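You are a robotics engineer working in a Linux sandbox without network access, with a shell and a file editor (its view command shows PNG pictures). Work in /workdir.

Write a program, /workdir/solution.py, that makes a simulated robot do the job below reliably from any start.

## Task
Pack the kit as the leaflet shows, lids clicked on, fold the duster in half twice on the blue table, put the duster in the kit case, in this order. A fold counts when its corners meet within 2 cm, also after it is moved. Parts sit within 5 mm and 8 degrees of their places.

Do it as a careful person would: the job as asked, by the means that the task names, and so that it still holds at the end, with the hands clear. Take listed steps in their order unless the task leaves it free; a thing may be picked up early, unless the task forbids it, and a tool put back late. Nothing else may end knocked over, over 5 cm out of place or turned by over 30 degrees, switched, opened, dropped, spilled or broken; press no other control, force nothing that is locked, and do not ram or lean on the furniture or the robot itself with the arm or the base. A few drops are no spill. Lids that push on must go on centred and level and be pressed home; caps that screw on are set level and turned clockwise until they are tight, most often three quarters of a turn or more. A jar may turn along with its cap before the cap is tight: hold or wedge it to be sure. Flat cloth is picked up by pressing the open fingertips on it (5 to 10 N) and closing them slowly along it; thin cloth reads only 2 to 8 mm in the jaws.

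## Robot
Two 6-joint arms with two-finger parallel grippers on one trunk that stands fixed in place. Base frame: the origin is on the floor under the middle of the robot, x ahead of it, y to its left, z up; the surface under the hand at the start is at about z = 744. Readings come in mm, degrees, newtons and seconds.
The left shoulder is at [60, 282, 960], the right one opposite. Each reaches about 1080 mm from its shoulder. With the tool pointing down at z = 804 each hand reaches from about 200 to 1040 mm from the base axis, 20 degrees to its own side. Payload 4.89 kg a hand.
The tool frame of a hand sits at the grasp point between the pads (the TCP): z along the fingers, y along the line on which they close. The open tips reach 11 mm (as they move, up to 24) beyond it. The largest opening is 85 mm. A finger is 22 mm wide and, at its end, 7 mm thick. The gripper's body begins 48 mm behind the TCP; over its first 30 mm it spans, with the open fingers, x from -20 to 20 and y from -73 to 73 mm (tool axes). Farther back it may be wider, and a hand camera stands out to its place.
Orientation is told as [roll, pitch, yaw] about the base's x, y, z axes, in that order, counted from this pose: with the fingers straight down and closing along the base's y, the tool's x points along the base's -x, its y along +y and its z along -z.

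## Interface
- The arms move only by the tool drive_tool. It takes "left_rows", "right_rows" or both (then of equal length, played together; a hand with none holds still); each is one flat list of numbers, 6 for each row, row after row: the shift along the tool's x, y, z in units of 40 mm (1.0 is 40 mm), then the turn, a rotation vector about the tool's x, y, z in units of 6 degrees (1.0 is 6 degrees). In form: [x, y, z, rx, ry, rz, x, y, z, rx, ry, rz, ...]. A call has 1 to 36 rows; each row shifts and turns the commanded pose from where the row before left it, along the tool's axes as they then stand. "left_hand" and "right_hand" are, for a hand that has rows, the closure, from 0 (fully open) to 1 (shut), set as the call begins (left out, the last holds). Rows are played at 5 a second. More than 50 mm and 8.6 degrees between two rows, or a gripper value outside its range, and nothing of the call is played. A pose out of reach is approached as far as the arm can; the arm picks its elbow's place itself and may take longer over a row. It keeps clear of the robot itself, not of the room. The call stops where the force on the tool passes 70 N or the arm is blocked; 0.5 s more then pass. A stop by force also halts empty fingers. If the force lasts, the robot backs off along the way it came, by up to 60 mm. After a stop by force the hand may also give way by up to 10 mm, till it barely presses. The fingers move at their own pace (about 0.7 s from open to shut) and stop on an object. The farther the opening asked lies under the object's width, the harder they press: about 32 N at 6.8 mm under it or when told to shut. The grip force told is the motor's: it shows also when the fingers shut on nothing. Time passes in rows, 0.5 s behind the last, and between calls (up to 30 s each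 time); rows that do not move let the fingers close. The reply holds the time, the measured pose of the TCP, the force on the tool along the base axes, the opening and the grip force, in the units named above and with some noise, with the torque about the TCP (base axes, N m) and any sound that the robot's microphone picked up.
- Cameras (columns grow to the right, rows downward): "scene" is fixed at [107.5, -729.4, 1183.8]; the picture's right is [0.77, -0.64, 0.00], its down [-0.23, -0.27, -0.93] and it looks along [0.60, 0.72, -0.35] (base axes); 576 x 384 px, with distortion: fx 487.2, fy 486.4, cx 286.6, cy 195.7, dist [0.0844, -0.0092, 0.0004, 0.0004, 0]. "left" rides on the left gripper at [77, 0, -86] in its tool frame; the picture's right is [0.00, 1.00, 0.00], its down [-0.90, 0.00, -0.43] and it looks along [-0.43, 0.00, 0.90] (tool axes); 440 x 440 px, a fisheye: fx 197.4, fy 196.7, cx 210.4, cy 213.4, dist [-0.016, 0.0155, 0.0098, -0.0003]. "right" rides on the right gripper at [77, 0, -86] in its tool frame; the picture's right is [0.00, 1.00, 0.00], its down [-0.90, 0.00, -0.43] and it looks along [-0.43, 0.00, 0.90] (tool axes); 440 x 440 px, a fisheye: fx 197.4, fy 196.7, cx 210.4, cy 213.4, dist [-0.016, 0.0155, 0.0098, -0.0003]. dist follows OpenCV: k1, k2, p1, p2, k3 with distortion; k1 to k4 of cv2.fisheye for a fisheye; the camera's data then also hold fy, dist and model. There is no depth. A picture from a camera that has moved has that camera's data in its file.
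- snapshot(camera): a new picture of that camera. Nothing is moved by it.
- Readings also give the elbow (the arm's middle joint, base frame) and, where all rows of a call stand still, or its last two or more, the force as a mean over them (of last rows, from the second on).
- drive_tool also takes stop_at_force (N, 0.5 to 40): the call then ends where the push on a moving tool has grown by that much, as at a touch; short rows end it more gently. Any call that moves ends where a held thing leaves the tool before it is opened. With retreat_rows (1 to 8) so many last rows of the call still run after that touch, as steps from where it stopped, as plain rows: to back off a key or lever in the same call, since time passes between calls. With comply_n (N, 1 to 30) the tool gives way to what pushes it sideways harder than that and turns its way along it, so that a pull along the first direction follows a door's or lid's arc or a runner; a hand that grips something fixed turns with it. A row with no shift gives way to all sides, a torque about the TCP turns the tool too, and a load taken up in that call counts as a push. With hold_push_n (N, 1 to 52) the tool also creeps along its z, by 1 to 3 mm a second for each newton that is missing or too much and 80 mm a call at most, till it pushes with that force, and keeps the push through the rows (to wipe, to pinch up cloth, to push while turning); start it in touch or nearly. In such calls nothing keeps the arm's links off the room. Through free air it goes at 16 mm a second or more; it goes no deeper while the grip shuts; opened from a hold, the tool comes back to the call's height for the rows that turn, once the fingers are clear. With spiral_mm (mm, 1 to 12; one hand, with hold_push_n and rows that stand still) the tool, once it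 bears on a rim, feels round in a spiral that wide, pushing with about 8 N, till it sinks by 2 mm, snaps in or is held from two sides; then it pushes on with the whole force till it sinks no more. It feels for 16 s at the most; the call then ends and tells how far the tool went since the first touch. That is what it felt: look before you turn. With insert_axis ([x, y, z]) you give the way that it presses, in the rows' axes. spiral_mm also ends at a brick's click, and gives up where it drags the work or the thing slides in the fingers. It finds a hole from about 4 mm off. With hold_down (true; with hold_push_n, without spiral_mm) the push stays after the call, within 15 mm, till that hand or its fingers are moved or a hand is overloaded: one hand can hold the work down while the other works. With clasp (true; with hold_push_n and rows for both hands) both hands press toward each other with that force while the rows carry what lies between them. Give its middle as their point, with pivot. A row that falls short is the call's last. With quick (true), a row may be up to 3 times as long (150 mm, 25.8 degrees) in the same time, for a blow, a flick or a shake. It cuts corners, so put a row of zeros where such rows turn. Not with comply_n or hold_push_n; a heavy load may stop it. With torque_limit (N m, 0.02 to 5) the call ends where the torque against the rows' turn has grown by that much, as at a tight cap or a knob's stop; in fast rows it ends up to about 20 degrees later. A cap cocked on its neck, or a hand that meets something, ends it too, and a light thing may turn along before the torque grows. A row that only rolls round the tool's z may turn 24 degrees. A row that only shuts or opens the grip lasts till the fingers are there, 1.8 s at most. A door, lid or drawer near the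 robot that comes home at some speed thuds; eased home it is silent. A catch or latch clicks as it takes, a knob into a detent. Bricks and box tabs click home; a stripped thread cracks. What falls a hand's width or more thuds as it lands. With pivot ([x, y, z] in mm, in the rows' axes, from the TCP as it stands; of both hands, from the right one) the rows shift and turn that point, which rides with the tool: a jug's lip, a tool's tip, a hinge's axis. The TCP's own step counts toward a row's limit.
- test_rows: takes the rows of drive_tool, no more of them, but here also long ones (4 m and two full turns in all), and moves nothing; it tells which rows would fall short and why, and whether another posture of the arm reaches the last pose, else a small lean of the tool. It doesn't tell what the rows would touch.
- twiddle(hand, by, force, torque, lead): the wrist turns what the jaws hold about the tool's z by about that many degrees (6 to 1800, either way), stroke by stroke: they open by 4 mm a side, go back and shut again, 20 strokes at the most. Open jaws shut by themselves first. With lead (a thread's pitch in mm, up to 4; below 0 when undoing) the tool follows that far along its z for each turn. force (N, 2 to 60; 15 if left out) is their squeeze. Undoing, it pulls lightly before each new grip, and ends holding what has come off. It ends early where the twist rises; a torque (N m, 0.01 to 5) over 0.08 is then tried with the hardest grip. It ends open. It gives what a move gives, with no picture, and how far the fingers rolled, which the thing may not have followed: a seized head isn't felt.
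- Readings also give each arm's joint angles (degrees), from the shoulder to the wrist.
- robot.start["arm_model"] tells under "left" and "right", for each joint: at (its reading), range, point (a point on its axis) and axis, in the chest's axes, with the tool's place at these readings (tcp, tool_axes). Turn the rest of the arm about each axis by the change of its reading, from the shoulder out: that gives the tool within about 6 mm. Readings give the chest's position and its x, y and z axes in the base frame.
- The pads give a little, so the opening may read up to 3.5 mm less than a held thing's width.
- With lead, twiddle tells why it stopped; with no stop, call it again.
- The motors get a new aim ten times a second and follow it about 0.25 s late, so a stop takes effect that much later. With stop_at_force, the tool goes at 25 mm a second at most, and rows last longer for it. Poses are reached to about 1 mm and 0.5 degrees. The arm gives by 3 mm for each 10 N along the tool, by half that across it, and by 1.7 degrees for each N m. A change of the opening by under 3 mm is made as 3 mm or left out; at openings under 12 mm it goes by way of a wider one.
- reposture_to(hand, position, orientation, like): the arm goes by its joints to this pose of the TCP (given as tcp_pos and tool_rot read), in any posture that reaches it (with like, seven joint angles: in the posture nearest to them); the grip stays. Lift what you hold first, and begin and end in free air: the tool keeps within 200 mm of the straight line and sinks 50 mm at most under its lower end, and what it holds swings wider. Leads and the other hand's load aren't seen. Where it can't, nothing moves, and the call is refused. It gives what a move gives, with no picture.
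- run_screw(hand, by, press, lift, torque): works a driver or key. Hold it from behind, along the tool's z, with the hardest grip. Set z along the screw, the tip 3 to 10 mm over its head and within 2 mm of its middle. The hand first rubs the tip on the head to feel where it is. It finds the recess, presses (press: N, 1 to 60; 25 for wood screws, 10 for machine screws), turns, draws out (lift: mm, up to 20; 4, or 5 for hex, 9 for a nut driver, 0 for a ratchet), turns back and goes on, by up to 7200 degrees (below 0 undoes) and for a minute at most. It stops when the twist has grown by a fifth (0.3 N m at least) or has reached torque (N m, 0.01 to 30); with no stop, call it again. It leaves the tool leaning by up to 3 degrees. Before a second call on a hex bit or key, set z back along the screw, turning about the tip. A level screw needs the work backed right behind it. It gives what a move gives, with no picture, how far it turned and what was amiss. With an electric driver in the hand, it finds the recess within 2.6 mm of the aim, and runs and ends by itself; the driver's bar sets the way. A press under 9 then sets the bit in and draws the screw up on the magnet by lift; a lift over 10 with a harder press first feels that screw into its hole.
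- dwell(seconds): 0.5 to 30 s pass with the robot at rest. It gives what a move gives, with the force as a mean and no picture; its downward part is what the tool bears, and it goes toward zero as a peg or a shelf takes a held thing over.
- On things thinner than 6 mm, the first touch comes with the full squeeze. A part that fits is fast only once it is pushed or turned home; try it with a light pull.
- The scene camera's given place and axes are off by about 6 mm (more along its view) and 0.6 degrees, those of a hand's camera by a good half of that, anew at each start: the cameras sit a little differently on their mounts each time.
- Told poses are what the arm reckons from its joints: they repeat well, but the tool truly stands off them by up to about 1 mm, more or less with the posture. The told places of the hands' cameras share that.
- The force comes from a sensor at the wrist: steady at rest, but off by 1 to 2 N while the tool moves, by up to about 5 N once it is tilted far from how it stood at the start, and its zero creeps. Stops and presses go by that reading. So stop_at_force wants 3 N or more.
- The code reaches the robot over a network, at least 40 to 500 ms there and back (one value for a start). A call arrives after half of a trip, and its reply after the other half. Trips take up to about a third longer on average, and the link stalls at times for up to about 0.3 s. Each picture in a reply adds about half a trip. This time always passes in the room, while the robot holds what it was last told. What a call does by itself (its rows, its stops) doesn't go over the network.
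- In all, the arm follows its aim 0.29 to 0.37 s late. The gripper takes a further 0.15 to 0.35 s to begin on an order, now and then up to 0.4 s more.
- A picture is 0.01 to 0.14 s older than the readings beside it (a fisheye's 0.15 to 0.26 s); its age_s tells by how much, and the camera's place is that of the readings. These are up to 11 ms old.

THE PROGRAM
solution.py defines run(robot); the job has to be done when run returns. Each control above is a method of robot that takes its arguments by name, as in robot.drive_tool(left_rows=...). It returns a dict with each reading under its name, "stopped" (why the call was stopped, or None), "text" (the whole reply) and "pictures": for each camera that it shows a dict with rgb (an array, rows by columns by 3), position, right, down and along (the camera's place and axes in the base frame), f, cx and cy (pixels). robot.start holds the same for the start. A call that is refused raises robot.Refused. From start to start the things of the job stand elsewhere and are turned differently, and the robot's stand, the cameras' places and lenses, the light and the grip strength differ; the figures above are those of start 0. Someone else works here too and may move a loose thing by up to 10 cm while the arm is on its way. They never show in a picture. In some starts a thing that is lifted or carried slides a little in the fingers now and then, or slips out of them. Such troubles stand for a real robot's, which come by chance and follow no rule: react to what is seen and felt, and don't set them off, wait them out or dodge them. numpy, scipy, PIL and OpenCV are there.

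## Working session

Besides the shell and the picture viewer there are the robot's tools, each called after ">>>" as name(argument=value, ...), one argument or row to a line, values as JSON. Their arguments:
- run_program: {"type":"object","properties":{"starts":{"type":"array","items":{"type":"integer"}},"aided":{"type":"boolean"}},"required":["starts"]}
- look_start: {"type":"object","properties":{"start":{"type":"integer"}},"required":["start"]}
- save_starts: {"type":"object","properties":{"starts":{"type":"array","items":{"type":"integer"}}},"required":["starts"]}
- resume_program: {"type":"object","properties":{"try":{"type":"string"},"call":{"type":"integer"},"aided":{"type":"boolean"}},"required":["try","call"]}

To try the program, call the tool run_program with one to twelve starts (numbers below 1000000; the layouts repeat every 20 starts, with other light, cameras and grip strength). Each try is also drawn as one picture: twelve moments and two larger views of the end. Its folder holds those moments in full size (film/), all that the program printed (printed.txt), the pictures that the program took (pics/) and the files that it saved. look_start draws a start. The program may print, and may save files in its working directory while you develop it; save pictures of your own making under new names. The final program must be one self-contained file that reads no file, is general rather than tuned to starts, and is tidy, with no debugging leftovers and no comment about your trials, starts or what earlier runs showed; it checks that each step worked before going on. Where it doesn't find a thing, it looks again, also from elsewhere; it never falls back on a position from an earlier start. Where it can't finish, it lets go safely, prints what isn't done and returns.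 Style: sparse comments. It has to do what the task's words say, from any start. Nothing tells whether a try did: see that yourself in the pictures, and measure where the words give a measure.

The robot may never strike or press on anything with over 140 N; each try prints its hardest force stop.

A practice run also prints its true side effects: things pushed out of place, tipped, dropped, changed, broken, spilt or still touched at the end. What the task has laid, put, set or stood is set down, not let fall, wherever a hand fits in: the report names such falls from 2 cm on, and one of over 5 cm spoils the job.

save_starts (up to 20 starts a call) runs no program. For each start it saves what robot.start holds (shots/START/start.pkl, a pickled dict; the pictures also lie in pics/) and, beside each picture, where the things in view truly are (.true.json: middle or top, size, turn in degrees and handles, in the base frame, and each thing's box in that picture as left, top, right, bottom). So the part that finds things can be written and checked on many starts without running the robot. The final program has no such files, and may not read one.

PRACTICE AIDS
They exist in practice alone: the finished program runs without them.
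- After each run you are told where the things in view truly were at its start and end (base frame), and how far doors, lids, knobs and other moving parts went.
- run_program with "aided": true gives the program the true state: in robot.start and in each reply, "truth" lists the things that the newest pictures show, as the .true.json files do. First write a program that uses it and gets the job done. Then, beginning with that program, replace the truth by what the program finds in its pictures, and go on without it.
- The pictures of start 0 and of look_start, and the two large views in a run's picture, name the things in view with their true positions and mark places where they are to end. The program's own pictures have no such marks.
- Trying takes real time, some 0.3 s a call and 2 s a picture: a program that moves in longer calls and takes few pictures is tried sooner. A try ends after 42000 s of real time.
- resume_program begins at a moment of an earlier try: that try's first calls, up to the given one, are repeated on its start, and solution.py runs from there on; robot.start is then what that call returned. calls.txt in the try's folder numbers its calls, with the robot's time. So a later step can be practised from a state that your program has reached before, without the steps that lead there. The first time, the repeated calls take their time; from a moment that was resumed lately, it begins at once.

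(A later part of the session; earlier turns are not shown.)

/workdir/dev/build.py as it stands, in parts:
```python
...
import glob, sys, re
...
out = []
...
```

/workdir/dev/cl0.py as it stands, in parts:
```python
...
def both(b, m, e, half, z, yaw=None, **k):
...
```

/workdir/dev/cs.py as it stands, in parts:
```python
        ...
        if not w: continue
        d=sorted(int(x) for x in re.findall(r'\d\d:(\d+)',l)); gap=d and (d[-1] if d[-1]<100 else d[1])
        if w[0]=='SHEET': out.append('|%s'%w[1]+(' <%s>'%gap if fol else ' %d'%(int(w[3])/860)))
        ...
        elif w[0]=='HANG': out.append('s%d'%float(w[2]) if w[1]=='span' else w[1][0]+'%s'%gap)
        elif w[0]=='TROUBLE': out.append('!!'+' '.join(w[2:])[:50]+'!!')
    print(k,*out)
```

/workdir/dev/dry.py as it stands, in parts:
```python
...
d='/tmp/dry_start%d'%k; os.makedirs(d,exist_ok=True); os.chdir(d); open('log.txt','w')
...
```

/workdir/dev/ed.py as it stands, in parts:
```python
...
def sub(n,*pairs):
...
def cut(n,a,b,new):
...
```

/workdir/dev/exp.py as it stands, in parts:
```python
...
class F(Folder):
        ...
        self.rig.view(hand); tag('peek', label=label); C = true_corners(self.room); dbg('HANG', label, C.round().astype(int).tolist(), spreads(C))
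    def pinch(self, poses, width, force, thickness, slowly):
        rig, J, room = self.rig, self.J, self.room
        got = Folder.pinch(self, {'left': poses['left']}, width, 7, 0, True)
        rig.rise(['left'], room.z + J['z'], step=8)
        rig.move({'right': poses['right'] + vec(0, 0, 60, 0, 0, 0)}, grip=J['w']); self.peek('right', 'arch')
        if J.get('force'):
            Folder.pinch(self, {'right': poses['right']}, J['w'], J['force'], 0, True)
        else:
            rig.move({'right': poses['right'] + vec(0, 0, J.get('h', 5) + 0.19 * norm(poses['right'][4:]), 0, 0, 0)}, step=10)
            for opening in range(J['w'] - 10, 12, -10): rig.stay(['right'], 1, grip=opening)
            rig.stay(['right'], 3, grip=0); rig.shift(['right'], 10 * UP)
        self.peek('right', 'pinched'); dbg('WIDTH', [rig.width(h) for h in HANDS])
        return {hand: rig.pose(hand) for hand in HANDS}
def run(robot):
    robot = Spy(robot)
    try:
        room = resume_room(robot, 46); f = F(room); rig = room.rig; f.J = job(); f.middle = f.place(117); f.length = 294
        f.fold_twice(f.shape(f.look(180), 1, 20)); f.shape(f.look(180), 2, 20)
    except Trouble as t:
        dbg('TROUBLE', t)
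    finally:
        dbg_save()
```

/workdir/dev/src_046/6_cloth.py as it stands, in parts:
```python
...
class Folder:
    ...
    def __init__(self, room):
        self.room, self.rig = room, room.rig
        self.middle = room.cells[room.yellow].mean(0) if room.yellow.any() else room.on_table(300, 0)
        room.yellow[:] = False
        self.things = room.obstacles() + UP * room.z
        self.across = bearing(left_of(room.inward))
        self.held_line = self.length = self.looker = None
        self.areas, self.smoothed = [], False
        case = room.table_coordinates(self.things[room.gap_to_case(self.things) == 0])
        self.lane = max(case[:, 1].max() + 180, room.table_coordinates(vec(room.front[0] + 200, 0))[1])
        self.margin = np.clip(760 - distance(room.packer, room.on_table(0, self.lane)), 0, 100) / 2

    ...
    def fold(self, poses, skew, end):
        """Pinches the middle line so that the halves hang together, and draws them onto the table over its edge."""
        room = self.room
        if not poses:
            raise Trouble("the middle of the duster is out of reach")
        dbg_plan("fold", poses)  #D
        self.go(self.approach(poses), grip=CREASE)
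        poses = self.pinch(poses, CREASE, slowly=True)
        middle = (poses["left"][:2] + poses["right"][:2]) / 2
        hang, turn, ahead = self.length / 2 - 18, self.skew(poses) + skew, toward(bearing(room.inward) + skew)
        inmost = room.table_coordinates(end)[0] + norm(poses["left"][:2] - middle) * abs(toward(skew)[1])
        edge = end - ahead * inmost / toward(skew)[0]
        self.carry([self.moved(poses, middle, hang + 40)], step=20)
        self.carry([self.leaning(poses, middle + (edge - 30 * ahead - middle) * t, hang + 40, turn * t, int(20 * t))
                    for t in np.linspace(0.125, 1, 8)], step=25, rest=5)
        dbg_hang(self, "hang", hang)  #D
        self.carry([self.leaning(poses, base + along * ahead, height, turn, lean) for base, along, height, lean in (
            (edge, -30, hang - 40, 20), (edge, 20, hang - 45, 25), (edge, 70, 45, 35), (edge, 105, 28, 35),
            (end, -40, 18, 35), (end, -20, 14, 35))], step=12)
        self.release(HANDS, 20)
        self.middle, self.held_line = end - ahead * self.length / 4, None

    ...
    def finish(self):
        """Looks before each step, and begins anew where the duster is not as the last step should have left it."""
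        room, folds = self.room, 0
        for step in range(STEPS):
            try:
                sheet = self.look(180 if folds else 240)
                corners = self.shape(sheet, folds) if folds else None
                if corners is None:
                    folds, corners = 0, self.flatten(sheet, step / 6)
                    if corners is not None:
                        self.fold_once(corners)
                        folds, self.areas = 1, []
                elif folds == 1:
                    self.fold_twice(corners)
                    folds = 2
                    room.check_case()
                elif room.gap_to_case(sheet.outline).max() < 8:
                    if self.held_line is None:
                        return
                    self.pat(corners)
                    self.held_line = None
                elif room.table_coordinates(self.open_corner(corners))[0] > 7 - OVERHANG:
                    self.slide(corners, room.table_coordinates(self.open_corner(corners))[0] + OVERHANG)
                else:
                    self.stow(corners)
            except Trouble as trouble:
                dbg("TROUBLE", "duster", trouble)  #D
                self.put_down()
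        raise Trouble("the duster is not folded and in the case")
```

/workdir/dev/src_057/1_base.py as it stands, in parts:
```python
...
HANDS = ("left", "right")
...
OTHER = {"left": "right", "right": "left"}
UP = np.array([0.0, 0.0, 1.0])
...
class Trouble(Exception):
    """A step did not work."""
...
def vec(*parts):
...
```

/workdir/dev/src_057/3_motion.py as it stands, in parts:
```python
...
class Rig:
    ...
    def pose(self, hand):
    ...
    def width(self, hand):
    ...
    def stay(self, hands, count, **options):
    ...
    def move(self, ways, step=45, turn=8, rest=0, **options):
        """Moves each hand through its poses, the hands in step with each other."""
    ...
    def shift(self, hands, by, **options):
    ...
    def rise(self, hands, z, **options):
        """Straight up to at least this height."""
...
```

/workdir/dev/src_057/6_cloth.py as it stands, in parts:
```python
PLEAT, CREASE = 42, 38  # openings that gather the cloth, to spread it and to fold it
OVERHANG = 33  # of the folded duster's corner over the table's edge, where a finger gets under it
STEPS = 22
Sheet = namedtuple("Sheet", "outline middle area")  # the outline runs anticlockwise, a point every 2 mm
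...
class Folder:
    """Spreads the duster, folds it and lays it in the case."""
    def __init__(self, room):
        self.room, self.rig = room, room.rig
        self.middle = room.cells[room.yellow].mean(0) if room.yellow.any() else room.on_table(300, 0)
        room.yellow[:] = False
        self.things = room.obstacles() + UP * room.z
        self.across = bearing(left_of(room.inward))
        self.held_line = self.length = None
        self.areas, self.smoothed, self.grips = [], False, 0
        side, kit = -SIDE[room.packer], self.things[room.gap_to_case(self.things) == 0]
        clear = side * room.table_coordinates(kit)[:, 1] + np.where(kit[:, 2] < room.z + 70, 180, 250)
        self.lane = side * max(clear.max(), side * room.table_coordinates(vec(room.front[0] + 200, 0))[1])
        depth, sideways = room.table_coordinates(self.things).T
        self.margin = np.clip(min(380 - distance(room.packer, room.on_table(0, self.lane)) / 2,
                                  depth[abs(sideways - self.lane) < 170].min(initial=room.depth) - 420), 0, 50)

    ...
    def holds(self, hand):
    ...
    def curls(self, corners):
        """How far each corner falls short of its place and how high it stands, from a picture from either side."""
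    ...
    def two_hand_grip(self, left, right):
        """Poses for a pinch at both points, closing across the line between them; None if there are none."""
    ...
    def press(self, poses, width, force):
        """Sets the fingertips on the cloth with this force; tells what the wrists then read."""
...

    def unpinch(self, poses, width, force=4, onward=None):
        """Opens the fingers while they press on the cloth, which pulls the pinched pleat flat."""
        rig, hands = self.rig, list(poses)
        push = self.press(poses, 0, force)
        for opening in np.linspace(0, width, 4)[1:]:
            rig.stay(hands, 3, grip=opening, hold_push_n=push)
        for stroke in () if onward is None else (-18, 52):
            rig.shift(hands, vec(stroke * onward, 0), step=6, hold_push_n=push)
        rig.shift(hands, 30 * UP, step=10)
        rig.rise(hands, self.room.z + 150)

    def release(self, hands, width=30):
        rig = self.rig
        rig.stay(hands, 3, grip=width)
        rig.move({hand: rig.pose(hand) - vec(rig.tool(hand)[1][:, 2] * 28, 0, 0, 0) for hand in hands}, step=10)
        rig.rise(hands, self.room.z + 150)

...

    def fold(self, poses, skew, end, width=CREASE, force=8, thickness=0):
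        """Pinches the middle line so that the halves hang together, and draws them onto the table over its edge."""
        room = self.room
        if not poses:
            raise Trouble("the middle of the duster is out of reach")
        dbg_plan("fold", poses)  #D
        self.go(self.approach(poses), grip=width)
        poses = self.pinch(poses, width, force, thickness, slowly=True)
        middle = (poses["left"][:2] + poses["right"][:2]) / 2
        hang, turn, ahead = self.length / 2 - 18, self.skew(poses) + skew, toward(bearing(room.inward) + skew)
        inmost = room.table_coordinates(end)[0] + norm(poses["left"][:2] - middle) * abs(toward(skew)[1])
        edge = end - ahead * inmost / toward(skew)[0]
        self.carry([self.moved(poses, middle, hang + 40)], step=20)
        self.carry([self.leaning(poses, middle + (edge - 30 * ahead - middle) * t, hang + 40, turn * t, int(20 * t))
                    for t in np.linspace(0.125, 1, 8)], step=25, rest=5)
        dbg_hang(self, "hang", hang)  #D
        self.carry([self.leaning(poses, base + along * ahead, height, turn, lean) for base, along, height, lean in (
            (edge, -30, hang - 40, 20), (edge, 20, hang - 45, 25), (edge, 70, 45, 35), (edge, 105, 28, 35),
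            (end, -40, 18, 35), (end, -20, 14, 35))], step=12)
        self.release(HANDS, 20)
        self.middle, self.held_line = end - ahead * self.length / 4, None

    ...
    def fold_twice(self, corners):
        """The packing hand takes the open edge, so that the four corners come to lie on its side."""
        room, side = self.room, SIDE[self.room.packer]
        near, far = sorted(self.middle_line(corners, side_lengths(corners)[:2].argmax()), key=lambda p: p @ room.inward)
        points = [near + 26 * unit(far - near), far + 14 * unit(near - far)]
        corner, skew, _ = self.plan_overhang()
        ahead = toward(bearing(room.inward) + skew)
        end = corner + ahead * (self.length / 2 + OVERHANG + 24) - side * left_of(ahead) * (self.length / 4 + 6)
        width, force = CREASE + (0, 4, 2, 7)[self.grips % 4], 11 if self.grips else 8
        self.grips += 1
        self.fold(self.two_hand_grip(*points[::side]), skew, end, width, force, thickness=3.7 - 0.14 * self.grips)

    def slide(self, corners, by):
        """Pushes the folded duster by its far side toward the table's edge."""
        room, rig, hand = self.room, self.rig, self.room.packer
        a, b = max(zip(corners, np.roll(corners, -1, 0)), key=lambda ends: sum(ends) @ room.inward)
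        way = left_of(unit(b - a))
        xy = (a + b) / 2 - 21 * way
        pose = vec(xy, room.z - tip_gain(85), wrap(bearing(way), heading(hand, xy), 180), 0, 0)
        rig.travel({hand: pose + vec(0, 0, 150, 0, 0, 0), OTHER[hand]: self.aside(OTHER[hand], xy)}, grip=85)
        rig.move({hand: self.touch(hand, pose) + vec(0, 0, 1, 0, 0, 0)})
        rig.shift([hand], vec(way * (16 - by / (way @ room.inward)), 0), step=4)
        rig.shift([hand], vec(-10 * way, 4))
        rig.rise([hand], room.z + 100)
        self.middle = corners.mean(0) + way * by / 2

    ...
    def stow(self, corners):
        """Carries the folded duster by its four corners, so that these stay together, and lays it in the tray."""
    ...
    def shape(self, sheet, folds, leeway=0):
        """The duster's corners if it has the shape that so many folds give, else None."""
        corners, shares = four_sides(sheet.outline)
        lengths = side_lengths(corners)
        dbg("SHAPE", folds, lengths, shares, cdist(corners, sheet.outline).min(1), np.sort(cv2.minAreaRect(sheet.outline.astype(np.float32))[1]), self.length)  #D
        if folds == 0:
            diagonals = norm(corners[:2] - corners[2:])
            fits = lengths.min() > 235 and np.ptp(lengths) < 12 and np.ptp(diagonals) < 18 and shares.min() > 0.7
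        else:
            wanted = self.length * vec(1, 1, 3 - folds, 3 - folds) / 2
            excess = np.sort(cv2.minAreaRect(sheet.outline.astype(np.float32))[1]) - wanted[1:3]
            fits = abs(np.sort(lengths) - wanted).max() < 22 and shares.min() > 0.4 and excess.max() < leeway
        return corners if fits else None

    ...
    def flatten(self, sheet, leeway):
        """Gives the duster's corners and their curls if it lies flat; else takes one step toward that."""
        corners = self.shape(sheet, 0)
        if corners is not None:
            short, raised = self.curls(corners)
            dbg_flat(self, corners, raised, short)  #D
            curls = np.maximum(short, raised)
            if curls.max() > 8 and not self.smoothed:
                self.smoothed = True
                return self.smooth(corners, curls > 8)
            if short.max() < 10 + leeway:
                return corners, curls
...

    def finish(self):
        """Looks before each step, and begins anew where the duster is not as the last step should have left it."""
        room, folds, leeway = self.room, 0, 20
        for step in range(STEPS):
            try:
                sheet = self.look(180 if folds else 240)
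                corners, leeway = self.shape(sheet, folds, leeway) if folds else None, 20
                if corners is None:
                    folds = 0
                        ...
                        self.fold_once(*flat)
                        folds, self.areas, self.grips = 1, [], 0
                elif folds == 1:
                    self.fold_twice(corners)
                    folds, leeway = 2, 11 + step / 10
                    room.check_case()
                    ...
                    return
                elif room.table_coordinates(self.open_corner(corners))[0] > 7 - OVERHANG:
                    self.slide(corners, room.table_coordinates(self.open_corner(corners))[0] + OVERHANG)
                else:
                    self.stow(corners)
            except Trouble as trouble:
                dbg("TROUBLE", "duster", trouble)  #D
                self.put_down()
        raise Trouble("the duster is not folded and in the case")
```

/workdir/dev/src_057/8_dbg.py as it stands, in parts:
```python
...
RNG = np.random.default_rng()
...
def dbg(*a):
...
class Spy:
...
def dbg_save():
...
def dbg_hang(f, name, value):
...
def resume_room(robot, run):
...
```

```bash
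cd /workdir/dev && cat ed.py && python3 - <<'E'
from ed import *
cut('6','    def pinch(self','    def unpinch(self','''    def pinch(self, poses, width, force=7, slowly=False):
        """Presses the open fingertips on the cloth and closes them along it."""
        rig, hands = self.rig, list(poses)
        push = self.press(poses, width, force)
        for opening in range(width - 5, 12, -6) if slowly else ():
            rig.stay(hands, 2, grip=opening, hold_push_n=push)
        rig.stay(hands, 5, grip=0, hold_push_n=push)
        rig.shift(hands, UP * 14, step=7)
        if not all(self.holds(hand) for hand in hands):
            self.unpinch(poses, width + 6, force)
            raise Trouble("the fingers missed the duster")
        return {hand: rig.pose(hand) for hand in hands}

    def pinch_layers(self, poses):
        """Lifting the first fold's edge raises a ridge in both layers, so that the packing hand gets both."""
        room, rig, hand = self.room, self.rig, self.room.packer
        rig.move({h: pose + vec(0, 0, 50, 0, 0, 0) for h, pose in poses.items()})
        self.pinch({OTHER[hand]: poses[OTHER[hand]]}, CREASE, slowly=True)
        lift = 32
        lift = int(RNG.choice((24, 33))); dbg("LIFT", lift)  #D
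        rig.rise([OTHER[hand]], room.z + lift, step=8)
        rig.stay([hand], 1, grip=RIDGE)
        dbg_hang(self, "arch", 0)  #D
        self.pinch({hand: poses[hand]}, RIDGE, slowly=True)
        dbg_hang(self, "pinched", 0)  #D
        return {h: rig.pose(h) for h in HANDS}

''')
sub('6',('PLEAT, CREASE = 42, 38  # openings that gather the cloth, to spread it and to fold it','PLEAT, CREASE, RIDGE = 42, 38, 34  # openings that gather the cloth: to spread it, to fold it, where it is raised'),
('def fold(self, poses, skew, end, width=CREASE, force=8, thickness=0):','def fold(self, poses, skew, end, layered=False):'),
('''grip=width)
        poses = self.pinch(poses, width, force, thickness, slowly=True)
''','''grip=CREASE)
        poses = self.pinch_layers(poses) if layered else self.pinch(poses, CREASE, 8, slowly=True)
        dbg("WIDTH", [self.rig.width(hand) for hand in HANDS])  #D
'''),
('''        width, force = CREASE + (0, 4, 2, 7)[self.grips % 4], 11 if self.grips else 8
        self.grips += 1
        self.fold(self.two_hand_grip(*points[::side]), skew, end, width, force, thickness=3.7 - 0.14 * self.grips)
''','''        self.fold(self.two_hand_grip(*points[::side]), skew, end, layered=True)
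'''),
('self.areas, self.smoothed, self.grips = [], False, 0','self.areas, self.smoothed = [], False'),
('folds, self.areas, self.grips = 1, [], 0','folds, self.areas = 1, []'),
('(16 - by / (way @ room.inward))','(16 - max(by, 14) / (way @ room.inward))'),
('excess.max() < leeway','excess.sum() < leeway'),
('if curls.max() > 8 and not self.smoothed:','if curls.max() > 8 and short.max() < 20 and not self.smoothed:'),
('self.room, 0, 20\n','self.room, 0, 0\n'),
('''                corners, leeway = self.shape(sheet, folds, leeway) if folds else None, 20
''','''                corners = self.shape(sheet, folds, leeway + step / 12) if folds else None
'''),
('folds, self.areas = 1, []','folds, leeway, self.areas = 1, 22, []'),
('folds, leeway = 2, 11 + step / 10','folds, leeway = 2, 16.5'),
('''                    return
                elif room.table''','''                    dbg("TROUBLE", "duster", "DONE"); folds = 0  #D
                    if step < STEPS - 7: continue  #D
                    return
                elif room.table'''),
('''[0] + OVERHANG)
                else:
                    self.stow(corners)
''','''[0] + OVERHANG)
                    leeway = 26
                else:
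                    self.stow(corners)
                    leeway = 21
'''),('STEPS = 22','STEPS = 20'))
t=open('cs.py').read()
t=t.replace("gap=d and (d[-1] if d[-1]<100 else d[1])","gap=d and (d[-1] if d[-1]<190 else d[1])").replace("        elif w[0]=='TROUBLE'","        elif w[0]=='LIFT': out.append('L'+w[1])\n        elif w[0]=='TROUBLE'").replace("[:50]","[:30]")
open('cs.py','w').write(t)
open('exp.py','w').write('''def run(robot):
    robot = Spy(robot)
    try:
        room = resume_room(robot, 46); Folder(room).finish()
    except Trouble as t:
        dbg('TROUBLE', t)
    finally:
        dbg_save()
''')
E
cd .. && python3 dev/build.py exp && python3 dev/dry.py 46 85 2 3 7 8 9 10 11 && grep -E "^(PLAN|LIFT|TROUBLE)" /tmp/dry_start85/log.txt | cut -c1-30 | head -20; sed -n '/def finish/,$p' dev/src/6_cloth.py; python3 dev/build.py
```

```text
import glob
def sub(n,*pairs):
    f=glob.glob('/workdir/dev/src/%s*.py'%n)[0]; t=open(f).read()
    for a,b in pairs:
        assert a in t,(f,a); t=t.replace(a,b)
    open(f,'w').write(t)
def cut(n,a,b,new):
    f=glob.glob('/workdir/dev/src/%s*.py'%n)[0]; t=open(f).read(); i=t.index(a); j=t.index(b,i) if b else len(t)
    open(f,'w').write(t[:i]+new+t[j:])
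1708 lines
774
TROUBLE the duster is not folded and in the case
    1743.2 r [687.8,
PLAN draw [699.71 -24.45 732.2
PLAN spread [568.39  58.78 732
PLAN spread [528.67  75.78 732
PLAN draw [ 823.18 -272.62  75
PLAN draw [ 824.07 -273.82  75
PLAN draw [ 824.07 -273.82  75
PLAN draw [ 824.07 -273.82  75
PLAN draw [ 824.07 -273.82  75
PLAN draw [ 824.07 -273.82  75
PLAN draw [ 824.07 -273.82  75
PLAN draw [ 824.07 -273.82  75
PLAN draw [ 824.07 -273.82  75
PLAN draw [ 824.07 -273.82  75
PLAN draw [ 824.07 -273.82  75
PLAN draw [ 824.07 -273.82  75
PLAN draw [ 824.07 -273.82  75
PLAN draw [ 824.07 -273.82  75
PLAN draw [ 824.07 -273.82  75
PLAN draw [ 824.07 -273.82  75
PLAN draw [ 824.07 -273.82  75
    def finish(self):
        """Looks before each step, and begins anew where the duster is not as the last step should have left it."""
        room, folds, leeway = self.room, 0, 0
        for step in range(STEPS):
            try:
                sheet = self.look(180 if folds else 240)
                corners = self.shape(sheet, folds, leeway + step / 12) if folds else None
                if corners is None:
                    folds = 0
                    flat = self.flatten(sheet, step / 6)
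                    if flat:
                        self.fold_once(*flat)
                        folds, leeway, self.areas = 1, 22, []
                elif folds == 1:
                    self.fold_twice(corners)
                    folds, leeway = 2, 16.5
                    room.check_case()
                elif room.gap_to_case(sheet.outline).max() < 8:
                    dbg("TROUBLE", "duster", "DONE"); folds = 0  #D
                    if step < STEPS - 7: continue  #D
                    return
                elif room.table_coordinates(self.open_corner(corners))[0] > 7 - OVERHANG:
                    self.slide(corners, room.table_coordinates(self.open_corner(corners))[0] + OVERHANG)
                    leeway = 26
                else:
                    self.stow(corners)
                    leeway = 21
            except Trouble as trouble:
                dbg("TROUBLE", "duster", trouble)  #D
                self.put_down()
        raise Trouble("the duster is not folded and in the case")
1740 lines
```

```bash
cd /workdir && python3 dev/build.py exp && python3 dev/dry.py 46 85 7 7 8 9 10 11 && grep -E "^(PLAN|LIFT|TROUBLE)" /tmp/dry_start85/log.txt | cut -c1-30 | head -7; python3 dev/build.py
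```

```text
1708 lines
786
TROUBLE the duster is not folded and in the case
    2074.4 r [687.8,
PLAN draw [575.3   61.16 732.2
PLAN spread [528.44  76.35 732
PLAN draw [ 823.18 -272.62  75
PLAN draw [ 824.07 -273.82  75
PLAN draw [ 824.07 -273.82  75
PLAN draw [ 824.07 -273.82  75
PLAN draw [ 824.07 -273.82  75
1740 lines
```

```bash
cd /workdir && grep -E "^(PLAN|LIFT|TROUBLE|SHEET|FLAT|SHAPE)" /tmp/dry_start85/log.txt | cut -c1-130 | head -16
```

```text
SHEET 0 False 35997 [[71, -153, 2], [366, -145, 4], [358, 147, 2], [65, 142, 2]] 10:294 20:415 21:291 30:294 31:415 32:293 1.0
SHEET 1 False 16324 [[71, -153, 2], [366, -145, 4], [358, 147, 2], [65, 142, 2]] 10:294 20:415 21:291 30:294 31:415 32:293 1.0
SHEET 2 False 43938 [[90, -153, 5], [87, -153, 2], [88, 143, 2], [90, 144, 4]] 10:4 20:296 21:295 30:296 31:296 32:2 0.5
SHEET 3 True 22746 [[19, -36, 2], [15, -27, 4], [15, -26, 5], [16, -25, 7]] 10:10 20:11 21:1 30:12 31:3 32:2 0.27
SHAPE 0 [152.33 147.78 151.12 153.12] [1.01 1.01 1.01 1.  ] [7.89 2.24 3.79 1.58] [153.16 154.05] None
PLAN draw [575.3   61.16 732.22  23.03   0.     0.  ] 
SHEET 4 True 22877 [[-19, -14, -1], [-24, -3, 1], [-23, -4, 3], [-22, -2, 4]] 10:11 20:11 21:2 30:13 31:3 32:2 0.27
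SHAPE 0 [155.34 147.81 148.11 154.67] [1.03 1.   1.   1.01] [8.16 1.8  2.11 0.79] [155.82 156.55] None
PLAN spread [528.44  76.35 732.22 -23.54   9.8   -4.27] [628.58  32.73 732.22 156.46  -9.8    4.27] 40.98
SHEET 5 False 4785 [[178, -265, 9], [185, -258, 11], [186, -257, 12], [186, -259, 14]] 10:9 20:11 21:1 30:10 31:3 32:2 0.27
SHEET 6 True 22282 [[178, -265, 9], [185, -258, 11], [186, -257, 12], [186, -259, 14]] 10:9 20:11 21:1 30:10 31:3 32:2 0.27
SHAPE 0 [147.95 148.38 151.51 150.8 ] [1.02 1.   1.   1.02] [3.19 4.04 2.24 8.87] [151.87 153.52] None
PLAN draw [ 823.18 -272.62  755.9   -45.21    0.      0.  ] 
SHEET 7 False 0 [[178, -265, 9], [185, -258, 11], [186, -257, 12], [186, -259, 14]] 10:9 20:11 21:1 30:10 31:3 32:2 0.27
SHEET 8 True 22306 [[178, -265, 9], [185, -258, 11], [186, -257, 12], [186, -259, 14]] 10:9 20:11 21:1 30:10 31:3 32:2 0.27
SHAPE 0 [147.21 147.88 152.73 151.15] [1.01 1.   1.01 1.02] [2.93 3.3  2.46 8.98] [151.81 154.1 ] None
```

```bash
cd /workdir && sed -i 's/Folder(room).finish()/f = Folder(room); f.middle = f.place(190); f.finish()/' dev/exp.py && python3 dev/build.py exp && python3 dev/dry.py 46 85 7 8 9 10 11 && grep -E "^(PLAN|LIFT|TROUBLE)" /tmp/dry_start85/log.txt | cut -c1-30 | head -7; python3 dev/build.py
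```

```text
1708 lines
723
TROUBLE duster DONE
TROUBLE the duster is not folded and in the case
    1952.4 r [687.8,
PLAN fold [687.16 135.64 732.2
PLAN fold [ 704.35    1.09  73
LIFT 33
PLAN stow [481.25 -20.08   0. 
TROUBLE duster DONE
PLAN draw [ 823.67 -273.63  75
PLAN draw [ 824.07 -273.82  75
1740 lines
```

>>> run_program(
  starts=[104,105,106,107,108,109,110,111,112,113,114,115],
  aided=true,
)

```text
start 104: the program ran to its end; ended at 1548 s after 617 calls; force stops 0; side effects: none; picture: runs/062_start104/film.png
truly, at the start (base frame, mm): kit case middle [803.0, -214.0, 752.0], turned -158.0 degrees; cleaner bottle middle [645.0, 476.0, 788.0], turned 167.0 degrees; suede brush middle [594.0, 182.0, 757.0], turned -117.0 degrees; brown cream jar middle [841.0, 65.0, 760.0], turned -145.0 degrees; black cream jar middle [601.0, 4.0, 760.0], turned -58.0 degrees; bottle cap middle [648.0, 271.0, 752.0], turned 152.0 degrees; brown jar lid middle [715.0, 41.0, 746.0], turned -133.0 degrees; black jar lid middle [720.0, 459.0, 746.0], turned -165.0 degrees; duster middle [897.0, 207.0, 759.0], its own corners [[814.0, 250.0, 747.0], [884.0, 214.0, 741.0], [859.0, 152.0, 761.0], [931.0, 322.0, 741.0]], 26% lying open; blue table top [917.0, -38.0, 740.0], turned -84.0 degrees; kit case top [785.0, -171.0, 744.0], turned -158.0 degrees
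truly, at the end (base frame, mm): kit case middle [802.0, -217.0, 752.0], turned -158.0 degrees; cleaner bottle middle [938.0, -271.0, 798.0], turned 148.0 degrees; suede brush middle [745.0, -348.0, 767.0], turned -158.0 degrees; brown cream jar middle [878.0, -297.0, 770.0], turned -67.0 degrees; black cream jar middle [810.0, -322.0, 770.0], turned -42.0 degrees; bottle cap middle [938.0, -271.0, 840.0], turned 151.0 degrees; brown jar lid middle [878.0, -297.0, 789.0], turned -137.0 degrees; black jar lid middle [810.0, -322.0, 789.0], turned -42.0 degrees; duster middle [614.0, 133.0, 745.0], its own corners [[526.0, 85.0, 744.0], [526.0, 90.0, 744.0], [529.0, 89.0, 749.0], [539.0, 75.0, 741.0]], 27% lying open; blue table top [917.0, -38.0, 740.0], turned -84.0 degrees; kit case top [785.0, -173.0, 744.0], turned -158.0 degrees
Not done: duster (the duster is not folded and in the case).

start 105: the program ran to its end; ended at 1753 s after 684 calls; force stops 0; side effects: none; picture: runs/062_start105/film.png
truly, at the start (base frame, mm): kit case middle [730.0, -323.0, 745.0], turned 95.0 degrees; cleaner bottle middle [535.0, 423.0, 780.0], turned 145.0 degrees; suede brush middle [744.0, 88.0, 750.0], turned 158.0 degrees; brown cream jar middle [726.0, -58.0, 753.0], turned 168.0 degrees; black cream jar middle [679.0, 221.0, 753.0], turned -53.0 degrees; bottle cap middle [618.0, 407.0, 745.0], turned 0.0 degrees; brown jar lid middle [670.0, 303.0, 739.0], turned 174.0 degrees; black jar lid middle [575.0, 9.0, 739.0], turned 84.0 degrees; duster middle [862.0, 288.0, 752.0], its own corners [[774.0, 338.0, 740.0], [855.0, 296.0, 734.0], [915.0, 146.0, 734.0], [893.0, 404.0, 734.0]], 33% lying open; blue table top [850.0, 19.0, 733.0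], turned -84.0 degrees; kit case top [775.0, -319.0, 737.0], turned 95.0 degrees
truly, at the end (base frame, mm): kit case middle [730.0, -323.0, 745.0], turned 95.0 degrees; cleaner bottle middle [644.0, -435.0, 789.0], turned 32.0 degrees; suede brush middle [624.0, -233.0, 759.0], turned 96.0 degrees; brown cream jar middle [638.0, -371.0, 763.0], turned 67.0 degrees; black cream jar middle [631.0, -300.0, 763.0], turned -114.0 degrees; bottle cap middle [644.0, -435.0, 829.0], turned -110.0 degrees; brown jar lid middle [638.0, -371.0, 781.0], turned 65.0 degrees; black jar lid middle [631.0, -300.0, 781.0], turned -30.0 degrees; duster middle [700.0, 16.0, 737.0], its own corners [[574.0, -141.0, 734.0], [549.0, 62.0, 741.0], [832.0, 82.0, 736.0], [848.0, -90.0, 747.0]], 81% lying open; blue table top [850.0, 19.0, 733.0], turned -84.0 degrees; kit case top [775.0, -319.0, 737.0], turned 95.0 degrees
Not done: duster (the duster is not folded and in the case).

start 106: the program ran to its end; ended at 1308 s after 561 calls; force stops 0; side effects: none; picture: runs/062_start106/film.png
truly, at the start (base frame, mm): kit case middle [736.0, -411.0, 753.0], turned -15.0 degrees; cleaner bottle middle [554.0, 195.0, 788.0], turned 93.0 degrees; suede brush middle [692.0, 367.0, 757.0], turned -170.0 degrees; brown cream jar middle [692.0, -157.0, 761.0], turned -114.0 degrees; black cream jar middle [554.0, -20.0, 761.0], turned -108.0 degrees; bottle cap middle [480.0, 231.0, 752.0], turned 124.0 degrees; brown jar lid middle [587.0, 303.0, 747.0], turned 95.0 degrees; black jar lid middle [646.0, 43.0, 747.0], turned 107.0 degrees; duster middle [791.0, 165.0, 761.0], its own corners [[713.0, 216.0, 742.0], [781.0, 158.0, 741.0], [747.0, 128.0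, 757.0], [832.0, 274.0, 741.0]], 25% lying open; blue table top [805.0, -46.0, 741.0], turned -85.0 degrees; kit case top [724.0, -456.0, 745.0], turned -15.0 degrees
truly, at the end (base frame, mm): kit case middle [736.0, -412.0, 753.0], turned -15.0 degrees; cleaner bottle middle [663.0, -288.0, 798.0], turned 30.0 degrees; suede brush middle [861.0, -340.0, 767.0], turned -16.0 degrees; brown cream jar middle [725.0, -306.0, 771.0], turned -161.0 degrees; black cream jar middle [794.0, -325.0, 771.0], turned -150.0 degrees; bottle cap middle [663.0, -288.0, 838.0], turned 56.0 degrees; brown jar lid middle [725.0, -306.0, 789.0], turned -10.0 degrees; black jar lid middle [794.0, -325.0, 789.0], turned 64.0 degrees; duster middle [726.0, -461.0, 748.0], its own corners [[776.0, -547.0, 750.0], [769.0, -548.0, 746.0], [773.0, -545.0, 745.0], [779.0, -533.0, 757.0]], 27% lying open; blue table top [805.0, -46.0, 741.0], turned -85.0 degrees; kit case top [724.0, -456.0, 745.0], turned -15.0 degrees
Done: the kit is packed and the folded duster lies in the case.

start 107: the program ran to its end; ended at 1385 s after 610 calls; force stops 0; side effects: none; picture: runs/062_start107/film.png
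truly, at the start (base frame, mm): kit case middle [747.0, -373.0, 743.0], turned -81.0 degrees; cleaner bottle middle [664.0, 186.0, 779.0], turned 75.0 degrees; suede brush middle [721.0, 383.0, 747.0], turned -25.0 degrees; brown cream jar middle [549.0, 202.0, 751.0], turned 132.0 degrees; black cream jar middle [541.0, 287.0, 751.0], turned 95.0 degrees; bottle cap middle [650.0, 126.0, 742.0], turned -114.0 degrees; brown jar lid middle [595.0, -40.0, 737.0], turned -45.0 degrees; black jar lid middle [536.0, 51.0, 737.0], turned 121.0 degrees; duster middle [862.0, 164.0, 750.0], its own corners [[805.0, 236.0, 734.0], [861.0, 168.0, 731.0], [818.0, 127.0, 745.0], [933.0, 254.0, 731.0]], 25% lying open; blue table top [839.0, -59.0, 730.0], turned -92.0 degrees; kit case top [700.0, -381.0, 734.0], turned -81.0 degrees
truly, at the end (base frame, mm): kit case middle [750.0, -371.0, 743.0], turned -81.0 degrees; cleaner bottle middle [835.0, -247.0, 789.0], turned -41.0 degrees; suede brush middle [867.0, -458.0, 758.0], turned -81.0 degrees; brown cream jar middle [846.0, -313.0, 761.0], turned 20.0 degrees; black cream jar middle [858.0, -387.0, 761.0], turned -52.0 degrees; bottle cap middle [835.0, -247.0, 831.0], turned 133.0 degrees; brown jar lid middle [846.0, -313.0, 780.0], turned -150.0 degrees; black jar lid middle [858.0, -387.0, 780.0], turned 46.0 degrees; duster middle [688.0, 20.0, 733.0], its own corners [[839.0, 161.0, 731.0], [550.0, 147.0, 731.0], [545.0, -125.0, 731.0], [803.0, -106.0, 731.0]], 93% lying open; blue table top [839.0, -59.0, 730.0], turned -92.0 degrees; kit case top [703.0, -378.0, 734.0], turned -81.0 degrees
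Not done: duster (the duster is not folded and in the case).

start 108: the program ran to its end; ended at 1508 s after 569 calls; force stops 0; side effects: none; picture: runs/062_start108/film.png
truly, at the start (base frame, mm): kit case middle [808.0, -437.0, 746.0], turned 91.0 degrees; cleaner bottle middle [576.0, 128.0, 782.0], turned -59.0 degrees; suede brush middle [765.0, 137.0, 751.0], turned -177.0 degrees; brown cream jar middle [649.0, 272.0, 754.0], turned -29.0 degrees; black cream jar middle [593.0, -82.0, 754.0], turned 130.0 degrees; bottle cap middle [675.0, 361.0, 746.0], turned -76.0 degrees; brown jar lid middle [830.0, -49.0, 740.0], turned -102.0 degrees; black jar lid middle [726.0, -199.0, 740.0], turned -19.0 degrees; duster middle [908.0, 221.0, 753.0], its own corners [[838.0, 286.0, 742.0], [893.0, 203.0, 735.0], [858.0, 168.0, 740.0], [951.0, 316.0, 735.0]], 25% lying open; blue table top [881.0, -82.0, 734.0], turned -94.0 degrees; kit case top [855.0, -437.0, 738.0], turned 91.0 degrees
truly, at the end (base frame, mm): kit case middle [811.0, -436.0, 746.0], turned 90.0 degrees; cleaner bottle middle [712.0, -541.0, 792.0], turned 168.0 degrees; suede brush middle [712.0, -332.0, 761.0], turned -90.0 degrees; brown cream jar middle [712.0, -475.0, 764.0], turned -101.0 degrees; black cream jar middle [712.0, -401.0, 764.0], turned 42.0 degrees; bottle cap middle [712.0, -541.0, 833.0], turned -172.0 degrees; brown jar lid middle [712.0, -475.0, 783.0], turned 149.0 degrees; black jar lid middle [712.0, -401.0, 783.0], turned -122.0 degrees; duster middle [855.0, -431.0, 741.0], its own corners [[784.0, -366.0, 739.0], [788.0, -359.0, 742.0], [788.0, -359.0, 744.0], [786.0, -370.0, 745.0]], 26% lying open; blue table top [881.0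, -82.0, 734.0], turned -94.0 degrees; kit case top [858.0, -436.0, 738.0], turned 90.0 degrees
Done: the kit is packed and the folded duster lies in the case.

start 109: the program ran to its end; ended at 1635 s after 666 calls; force stops 0; side effects: none; picture: runs/062_start109/film.png
truly, at the start (base frame, mm): kit case middle [749.0, -574.0, 743.0], turned -57.0 degrees; cleaner bottle middle [697.0, 325.0, 776.0], turned -17.0 degrees; suede brush middle [757.0, 147.0, 747.0], turned 136.0 degrees; brown cream jar middle [688.0, -169.0, 751.0], turned 131.0 degrees; black cream jar middle [862.0, -329.0, 751.0], turned 67.0 degrees; bottle cap middle [702.0, 37.0, 743.0], turned -23.0 degrees; brown jar lid middle [644.0, 127.0, 737.0], turned -42.0 degrees; black jar lid middle [703.0, -54.0, 737.0], turned 151.0 degrees; duster middle [926.0, 137.0, 751.0], its own corners [[864.0, 214.0, 736.0], [911.0, 132.0, 732.0], [905.0, 8.0, 732.0], [1027.0, 215.0, 732.0]], 30% lying open; blue table top [880.0, -178.0, 732.0], turned -96.0 degrees; kit case top [712.0, -599.0, 735.0], turned -57.0 degrees
truly, at the end (base frame, mm): kit case middle [750.0, -574.0, 743.0], turned -57.0 degrees; cleaner bottle middle [775.0, -438.0, 786.0], turned -100.0 degrees; suede brush middle [882.0, -603.0, 757.0], turned 123.0 degrees; brown cream jar middle [809.0, -492.0, 760.0], turned 76.0 degrees; black cream jar middle [847.0, -547.0, 760.0], turned 29.0 degrees; bottle cap middle [775.0, -438.0, 825.0], turned -109.0 degrees; brown jar lid middle [809.0, -492.0, 778.0], turned -132.0 degrees; black jar lid middle [847.0, -547.0, 778.0], turned 61.0 degrees; duster middle [782.0, -9.0, 733.0], its own corners [[654.0, 151.0, 734.0], [625.0, -135.0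, 746.0], [913.0, -169.0, 732.0], [926.0, 111.0, 732.0]], 100% lying open; blue table top [880.0, -178.0, 732.0], turned -96.0 degrees; kit case top [714.0, -598.0, 735.0], turned -57.0 degrees; kit leaflet middle [1089.0, -413.0, 866.0], turned -98.0 degrees
Not done: duster (the duster is not folded and in the case).

start 110: the program ran to its end; ended at 1538 s after 674 calls; force stops 0; side effects: none; picture: runs/062_start110/film.png
truly, at the start (base frame, mm): kit case middle [776.0, -388.0, 749.0], turned -47.0 degrees; cleaner bottle middle [815.0, 259.0, 784.0], turned -83.0 degrees; suede brush middle [675.0, 145.0, 754.0], turned -141.0 degrees; brown cream jar middle [636.0, 274.0, 757.0], turned -126.0 degrees; black cream jar middle [678.0, -36.0, 757.0], turned 0.0 degrees; bottle cap middle [766.0, 83.0, 749.0], turned 27.0 degrees; brown jar lid middle [629.0, -123.0, 743.0], turned 58.0 degrees; black jar lid middle [803.0, -130.0, 743.0], turned 141.0 degrees; duster middle [895.0, 204.0, 759.0], its own corners [[823.0, 280.0, 750.0], [867.0, 192.0, 738.0], [851.0, 152.0, 772.0], [910.0, 313.0, 739.0]], 25% lying open; blue table top [898.0, -140.0, 737.0], turned -92.0 degrees; kit case top [743.0, -420.0, 741.0], turned -47.0 degrees
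truly, at the end (base frame, mm): kit case middle [776.0, -388.0, 749.0], turned -47.0 degrees; cleaner bottle middle [778.0, -246.0, 794.0], turned -106.0 degrees; suede brush middle [917.0, -394.0, 764.0], turned -47.0 degrees; brown cream jar middle [822.0, -291.0, 767.0], turned 158.0 degrees; black cream jar middle [870.0, -345.0, 767.0], turned -73.0 degrees; bottle cap middle [778.0, -246.0, 835.0], turned -39.0 degrees; brown jar lid middle [822.0, -291.0, 785.0], turned -4.0 degrees; black jar lid middle [870.0, -345.0, 785.0], turned 52.0 degrees; duster middle [701.0, 25.0, 739.0], its own corners [[634.0, 175.0, 738.0], [636.0, 173.0, 744.0], [630.0, -122.0, 745.0], [628.0, -119.0, 745.0]], 53% lying open; blue table top [898.0, -140.0, 737.0], turned -92.0 degrees; kit case top [742.0, -419.0, 741.0], turned -47.0 degrees; kit leaflet middle [1109.0, -361.0, 867.0], turned -95.0 degrees
Not done: duster (the duster is not folded and in the case).

start 111: the program ran to its end; ended at 1582 s after 665 calls; force stops 0; side effects: none; picture: runs/062_start111/film.png
truly, at the start (base frame, mm): kit case middle [828.0, -319.0, 759.0], turned -122.0 degrees; cleaner bottle middle [648.0, 203.0, 792.0], turned 61.0 degrees; suede brush middle [710.0, 194.0, 763.0], turned 15.0 degrees; brown cream jar middle [691.0, -85.0, 766.0], turned -27.0 degrees; black cream jar middle [658.0, 334.0, 766.0], turned 94.0 degrees; bottle cap middle [743.0, 89.0, 758.0], turned 86.0 degrees; brown jar lid middle [846.0, 37.0, 753.0], turned -19.0 degrees; black jar lid middle [695.0, -2.0, 753.0], turned -149.0 degrees; duster middle [916.0, 178.0, 767.0], its own corners [[825.0, 243.0, 755.0], [890.0, 172.0, 749.0], [920.0, 98.0, 772.0], [960.0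, 289.0, 748.0]], 32% lying open; blue table top [913.0, -50.0, 747.0], turned -88.0 degrees; kit case top [792.0, -296.0, 751.0], turned -122.0 degrees
truly, at the end (base frame, mm): kit case middle [831.0, -317.0, 759.0], turned -122.0 degrees; cleaner bottle middle [962.0, -284.0, 801.0], turned 90.0 degrees; suede brush middle [859.0, -446.0, 772.0], turned 57.0 degrees; brown cream jar middle [931.0, -335.0, 776.0], turned 0.0 degrees; black cream jar middle [894.0, -393.0, 776.0], turned -123.0 degrees; bottle cap middle [962.0, -284.0, 839.0], turned 116.0 degrees; brown jar lid middle [931.0, -335.0, 793.0], turned -28.0 degrees; black jar lid middle [894.0, -393.0, 793.0], turned -115.0 degrees; duster middle [723.0, 141.0, 759.0], its own corners [[763.0, 186.0, 748.0], [724.0, -22.0, 748.0], [626.0, 35.0, 760.0], [714.0, 217.0, 748.0]], 49% lying open; blue table top [913.0, -50.0, 747.0], turned -88.0 degrees; kit case top [794.0, -293.0, 751.0], turned -122.0 degrees
Not done: duster (the duster is not folded and in the case).

start 112: the program ran to its end; ended at 1728 s after 674 calls; force stops 0; side effects: none; picture: runs/062_start112/film.png
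truly, at the start (base frame, mm): kit case middle [756.0, -90.0, 745.0], turned -144.0 degrees; cleaner bottle middle [614.0, 278.0, 777.0], turned 52.0 degrees; suede brush middle [744.0, 566.0, 749.0], turned 68.0 degrees; brown cream jar middle [639.0, 149.0, 752.0], turned -116.0 degrees; black cream jar middle [541.0, 294.0, 752.0], turned 170.0 degrees; bottle cap middle [500.0, 533.0, 744.0], turned 34.0 degrees; brown jar lid middle [632.0, 441.0, 739.0], turned 56.0 degrees; black jar lid middle [536.0, 385.0, 739.0], turned 42.0 degrees; duster middle [885.0, 431.0, 753.0], its own corners [[797.0, 468.0, 743.0], [870.0, 416.0, 738.0], [848.0, 374.0, 738.0], [907.0, 542.0, 734.0]], 25% lying open; blue table top [866.0, 133.0, 733.0], turned -84.0 degrees; kit case top [730.0, -55.0, 737.0], turned -144.0 degrees
truly, at the end (base frame, mm): kit case middle [758.0, -89.0, 745.0], turned -144.0 degrees; cleaner bottle middle [892.0, -108.0, 787.0], turned 76.0 degrees; suede brush middle [736.0, -220.0, 758.0], turned 36.0 degrees; brown cream jar middle [843.0, -142.0, 761.0], turned -9.0 degrees; black cream jar middle [788.0, -183.0, 761.0], turned -141.0 degrees; bottle cap middle [892.0, -108.0, 825.0], turned 9.0 degrees; brown jar lid middle [843.0, -142.0, 779.0], turned 42.0 degrees; black jar lid middle [788.0, -183.0, 779.0], turned 34.0 degrees; duster middle [733.0, -53.0, 741.0], its own corners [[636.0, -41.0, 742.0], [636.0, -37.0, 742.0], [639.0, -42.0, 745.0], [635.0, -47.0, 740.0]], 27% lying open; blue table top [866.0, 133.0, 733.0], turned -84.0 degrees; kit case top [732.0, -54.0, 737.0], turned -144.0 degrees
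Done: the kit is packed and the folded duster lies in the case.

start 113: the program ran to its end; ended at 1893 s after 750 calls; force stops 0; side effects: none; picture: runs/062_start113/film.png
truly, at the start (base frame, mm): kit case middle [697.0, -186.0, 757.0], turned -16.0 degrees; cleaner bottle middle [605.0, 537.0, 790.0], turned -17.0 degrees; suede brush middle [515.0, 393.0, 761.0], turned -120.0 degrees; brown cream jar middle [582.0, 606.0, 764.0], turned -148.0 degrees; black cream jar middle [580.0, 238.0, 764.0], turned -26.0 degrees; bottle cap middle [510.0, 133.0, 756.0], turned -77.0 degrees; brown jar lid middle [670.0, 192.0, 751.0], turned -172.0 degrees; black jar lid middle [493.0, 64.0, 751.0], turned -125.0 degrees; duster middle [752.0, 364.0, 769.0], its own corners [[684.0, 423.0, 751.0], [744.0, 366.0, 746.0], [701.0, 311.0, 762.0], [799.0, 465.0, 746.0]], 24% lying open; blue table top [764.0, 85.0, 745.0], turned -87.0 degrees; kit case top [685.0, -229.0, 749.0], turned -16.0 degrees
truly, at the end (base frame, mm): kit case middle [696.0, -184.0, 757.0], turned -16.0 degrees; cleaner bottle middle [628.0, -66.0, 799.0], turned -66.0 degrees; suede brush middle [816.0, -120.0, 770.0], turned -16.0 degrees; brown cream jar middle [685.0, -83.0, 774.0], turned -112.0 degrees; black cream jar middle [754.0, -102.0, 774.0], turned -118.0 degrees; bottle cap middle [628.0, -66.0, 838.0], turned -126.0 degrees; brown jar lid middle [685.0, -83.0, 791.0], turned 135.0 degrees; black jar lid middle [754.0, -102.0, 791.0], turned 173.0 degrees; duster middle [650.0, 161.0, 750.0], its own corners [[790.0, 283.0, 746.0], [507.0, 238.0, 751.0], [492.0, 178.0, 747.0], [662.0, 142.0, 746.0]], 58% lying open; blue table top [764.0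, 85.0, 745.0], turned -87.0 degrees; kit case top [684.0, -226.0, 749.0], turned -16.0 degrees
Not done: duster (the duster is not folded and in the case).

start 114: the program ran to its end; ended at 1227 s after 480 calls; force stops 0; side effects: none; picture: runs/062_start114/film.png
truly, at the start (base frame, mm): kit case middle [701.0, -441.0, 748.0], turned 106.0 degrees; cleaner bottle middle [572.0, 152.0, 782.0], turned 91.0 degrees; suede brush middle [468.0, 249.0, 752.0], turned -121.0 degrees; brown cream jar middle [578.0, -37.0, 756.0], turned -69.0 degrees; black cream jar middle [667.0, -61.0, 756.0], turned -167.0 degrees; bottle cap middle [607.0, 343.0, 747.0], turned -115.0 degrees; brown jar lid middle [587.0, -176.0, 742.0], turned 144.0 degrees; black jar lid middle [474.0, 27.0, 742.0], turned 68.0 degrees; duster middle [766.0, 168.0, 757.0], its own corners [[677.0, 182.0, 751.0], [719.0, 156.0, 737.0], [766.0, 93.0, 749.0], [795.0, 255.0, 737.0]], 22% lying open; blue table top [768.0, -133.0, 736.0], turned -89.0 degrees; kit case top [744.0, -428.0, 740.0], turned 106.0 degrees
truly, at the end (base frame, mm): kit case middle [701.0, -441.0, 748.0], turned 106.0 degrees; cleaner bottle middle [636.0, -566.0, 792.0], turned -22.0 degrees; suede brush middle [580.0, -372.0, 762.0], turned -74.0 degrees; brown cream jar middle [617.0, -505.0, 765.0], turned 163.0 degrees; black cream jar middle [599.0, -436.0, 765.0], turned 99.0 degrees; bottle cap middle [636.0, -566.0, 832.0], turned 141.0 degrees; brown jar lid middle [617.0, -505.0, 783.0], turned 59.0 degrees; black jar lid middle [599.0, -436.0, 783.0], turned -40.0 degrees; duster middle [744.0, -427.0, 743.0], its own corners [[660.0, -383.0, 741.0], [661.0, -376.0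, 748.0], [658.0, -378.0, 750.0], [661.0, -384.0, 752.0]], 27% lying open; blue table top [768.0, -133.0, 736.0], turned -89.0 degrees; kit case top [745.0, -428.0, 740.0], turned 106.0 degrees
Done: the kit is packed and the folded duster lies in the case.

start 115: the program ran to its end; ended at 1472 s after 627 calls; force stops 0; side effects: none; picture: runs/062_start115/film.png
truly, at the start (base frame, mm): kit case middle [539.0, -520.0, 758.0], turned -109.0 degrees; cleaner bottle middle [655.0, 263.0, 796.0], turned 35.0 degrees; suede brush middle [486.0, 274.0, 763.0], turned 175.0 degrees; brown cream jar middle [429.0, -8.0, 767.0], turned 111.0 degrees; black cream jar middle [546.0, -156.0, 767.0], turned -8.0 degrees; bottle cap middle [478.0, 110.0, 758.0], turned 86.0 degrees; brown jar lid middle [525.0, -235.0, 752.0], turned -155.0 degrees; black jar lid middle [577.0, -65.0, 752.0], turned 174.0 degrees; duster middle [767.0, 90.0, 767.0], its own corners [[706.0, 166.0, 752.0], [763.0, 99.0, 746.0], [714.0, 52.0, 778.0], [832.0, 184.0, 746.0]], 27% lying open; blue table top [721.0, -182.0, 745.0], turned -96.0 degrees; kit case top [492.0, -504.0, 750.0], turned -109.0 degrees
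truly, at the end (base frame, mm): kit case middle [541.0, -519.0, 758.0], turned -109.0 degrees; cleaner bottle middle [679.0, -449.0, 807.0], turned 84.0 degrees; suede brush middle [607.0, -656.0, 774.0], turned 71.0 degrees; brown cream jar middle [656.0, -515.0, 778.0], turned -32.0 degrees; black cream jar middle [630.0, -590.0, 778.0], turned -142.0 degrees; bottle cap middle [679.0, -449.0, 850.0], turned 117.0 degrees; brown jar lid middle [656.0, -515.0, 797.0], turned 90.0 degrees; black jar lid middle [630.0, -590.0, 797.0], turned 42.0 degrees; duster middle [534.0, 1.0, 748.0], its own corners [[479.0, 156.0, 747.0], [453.0, -138.0, 746.0], [453.0, -143.0, 751.0], [483.0, 147.0, 758.0]], 51% lying open; blue table top [721.0, -182.0, 745.0], turned -96.0 degrees; kit case top [494.0, -503.0, 750.0], turned -109.0 degrees
Not done: duster (the duster is not folded and in the case).
```

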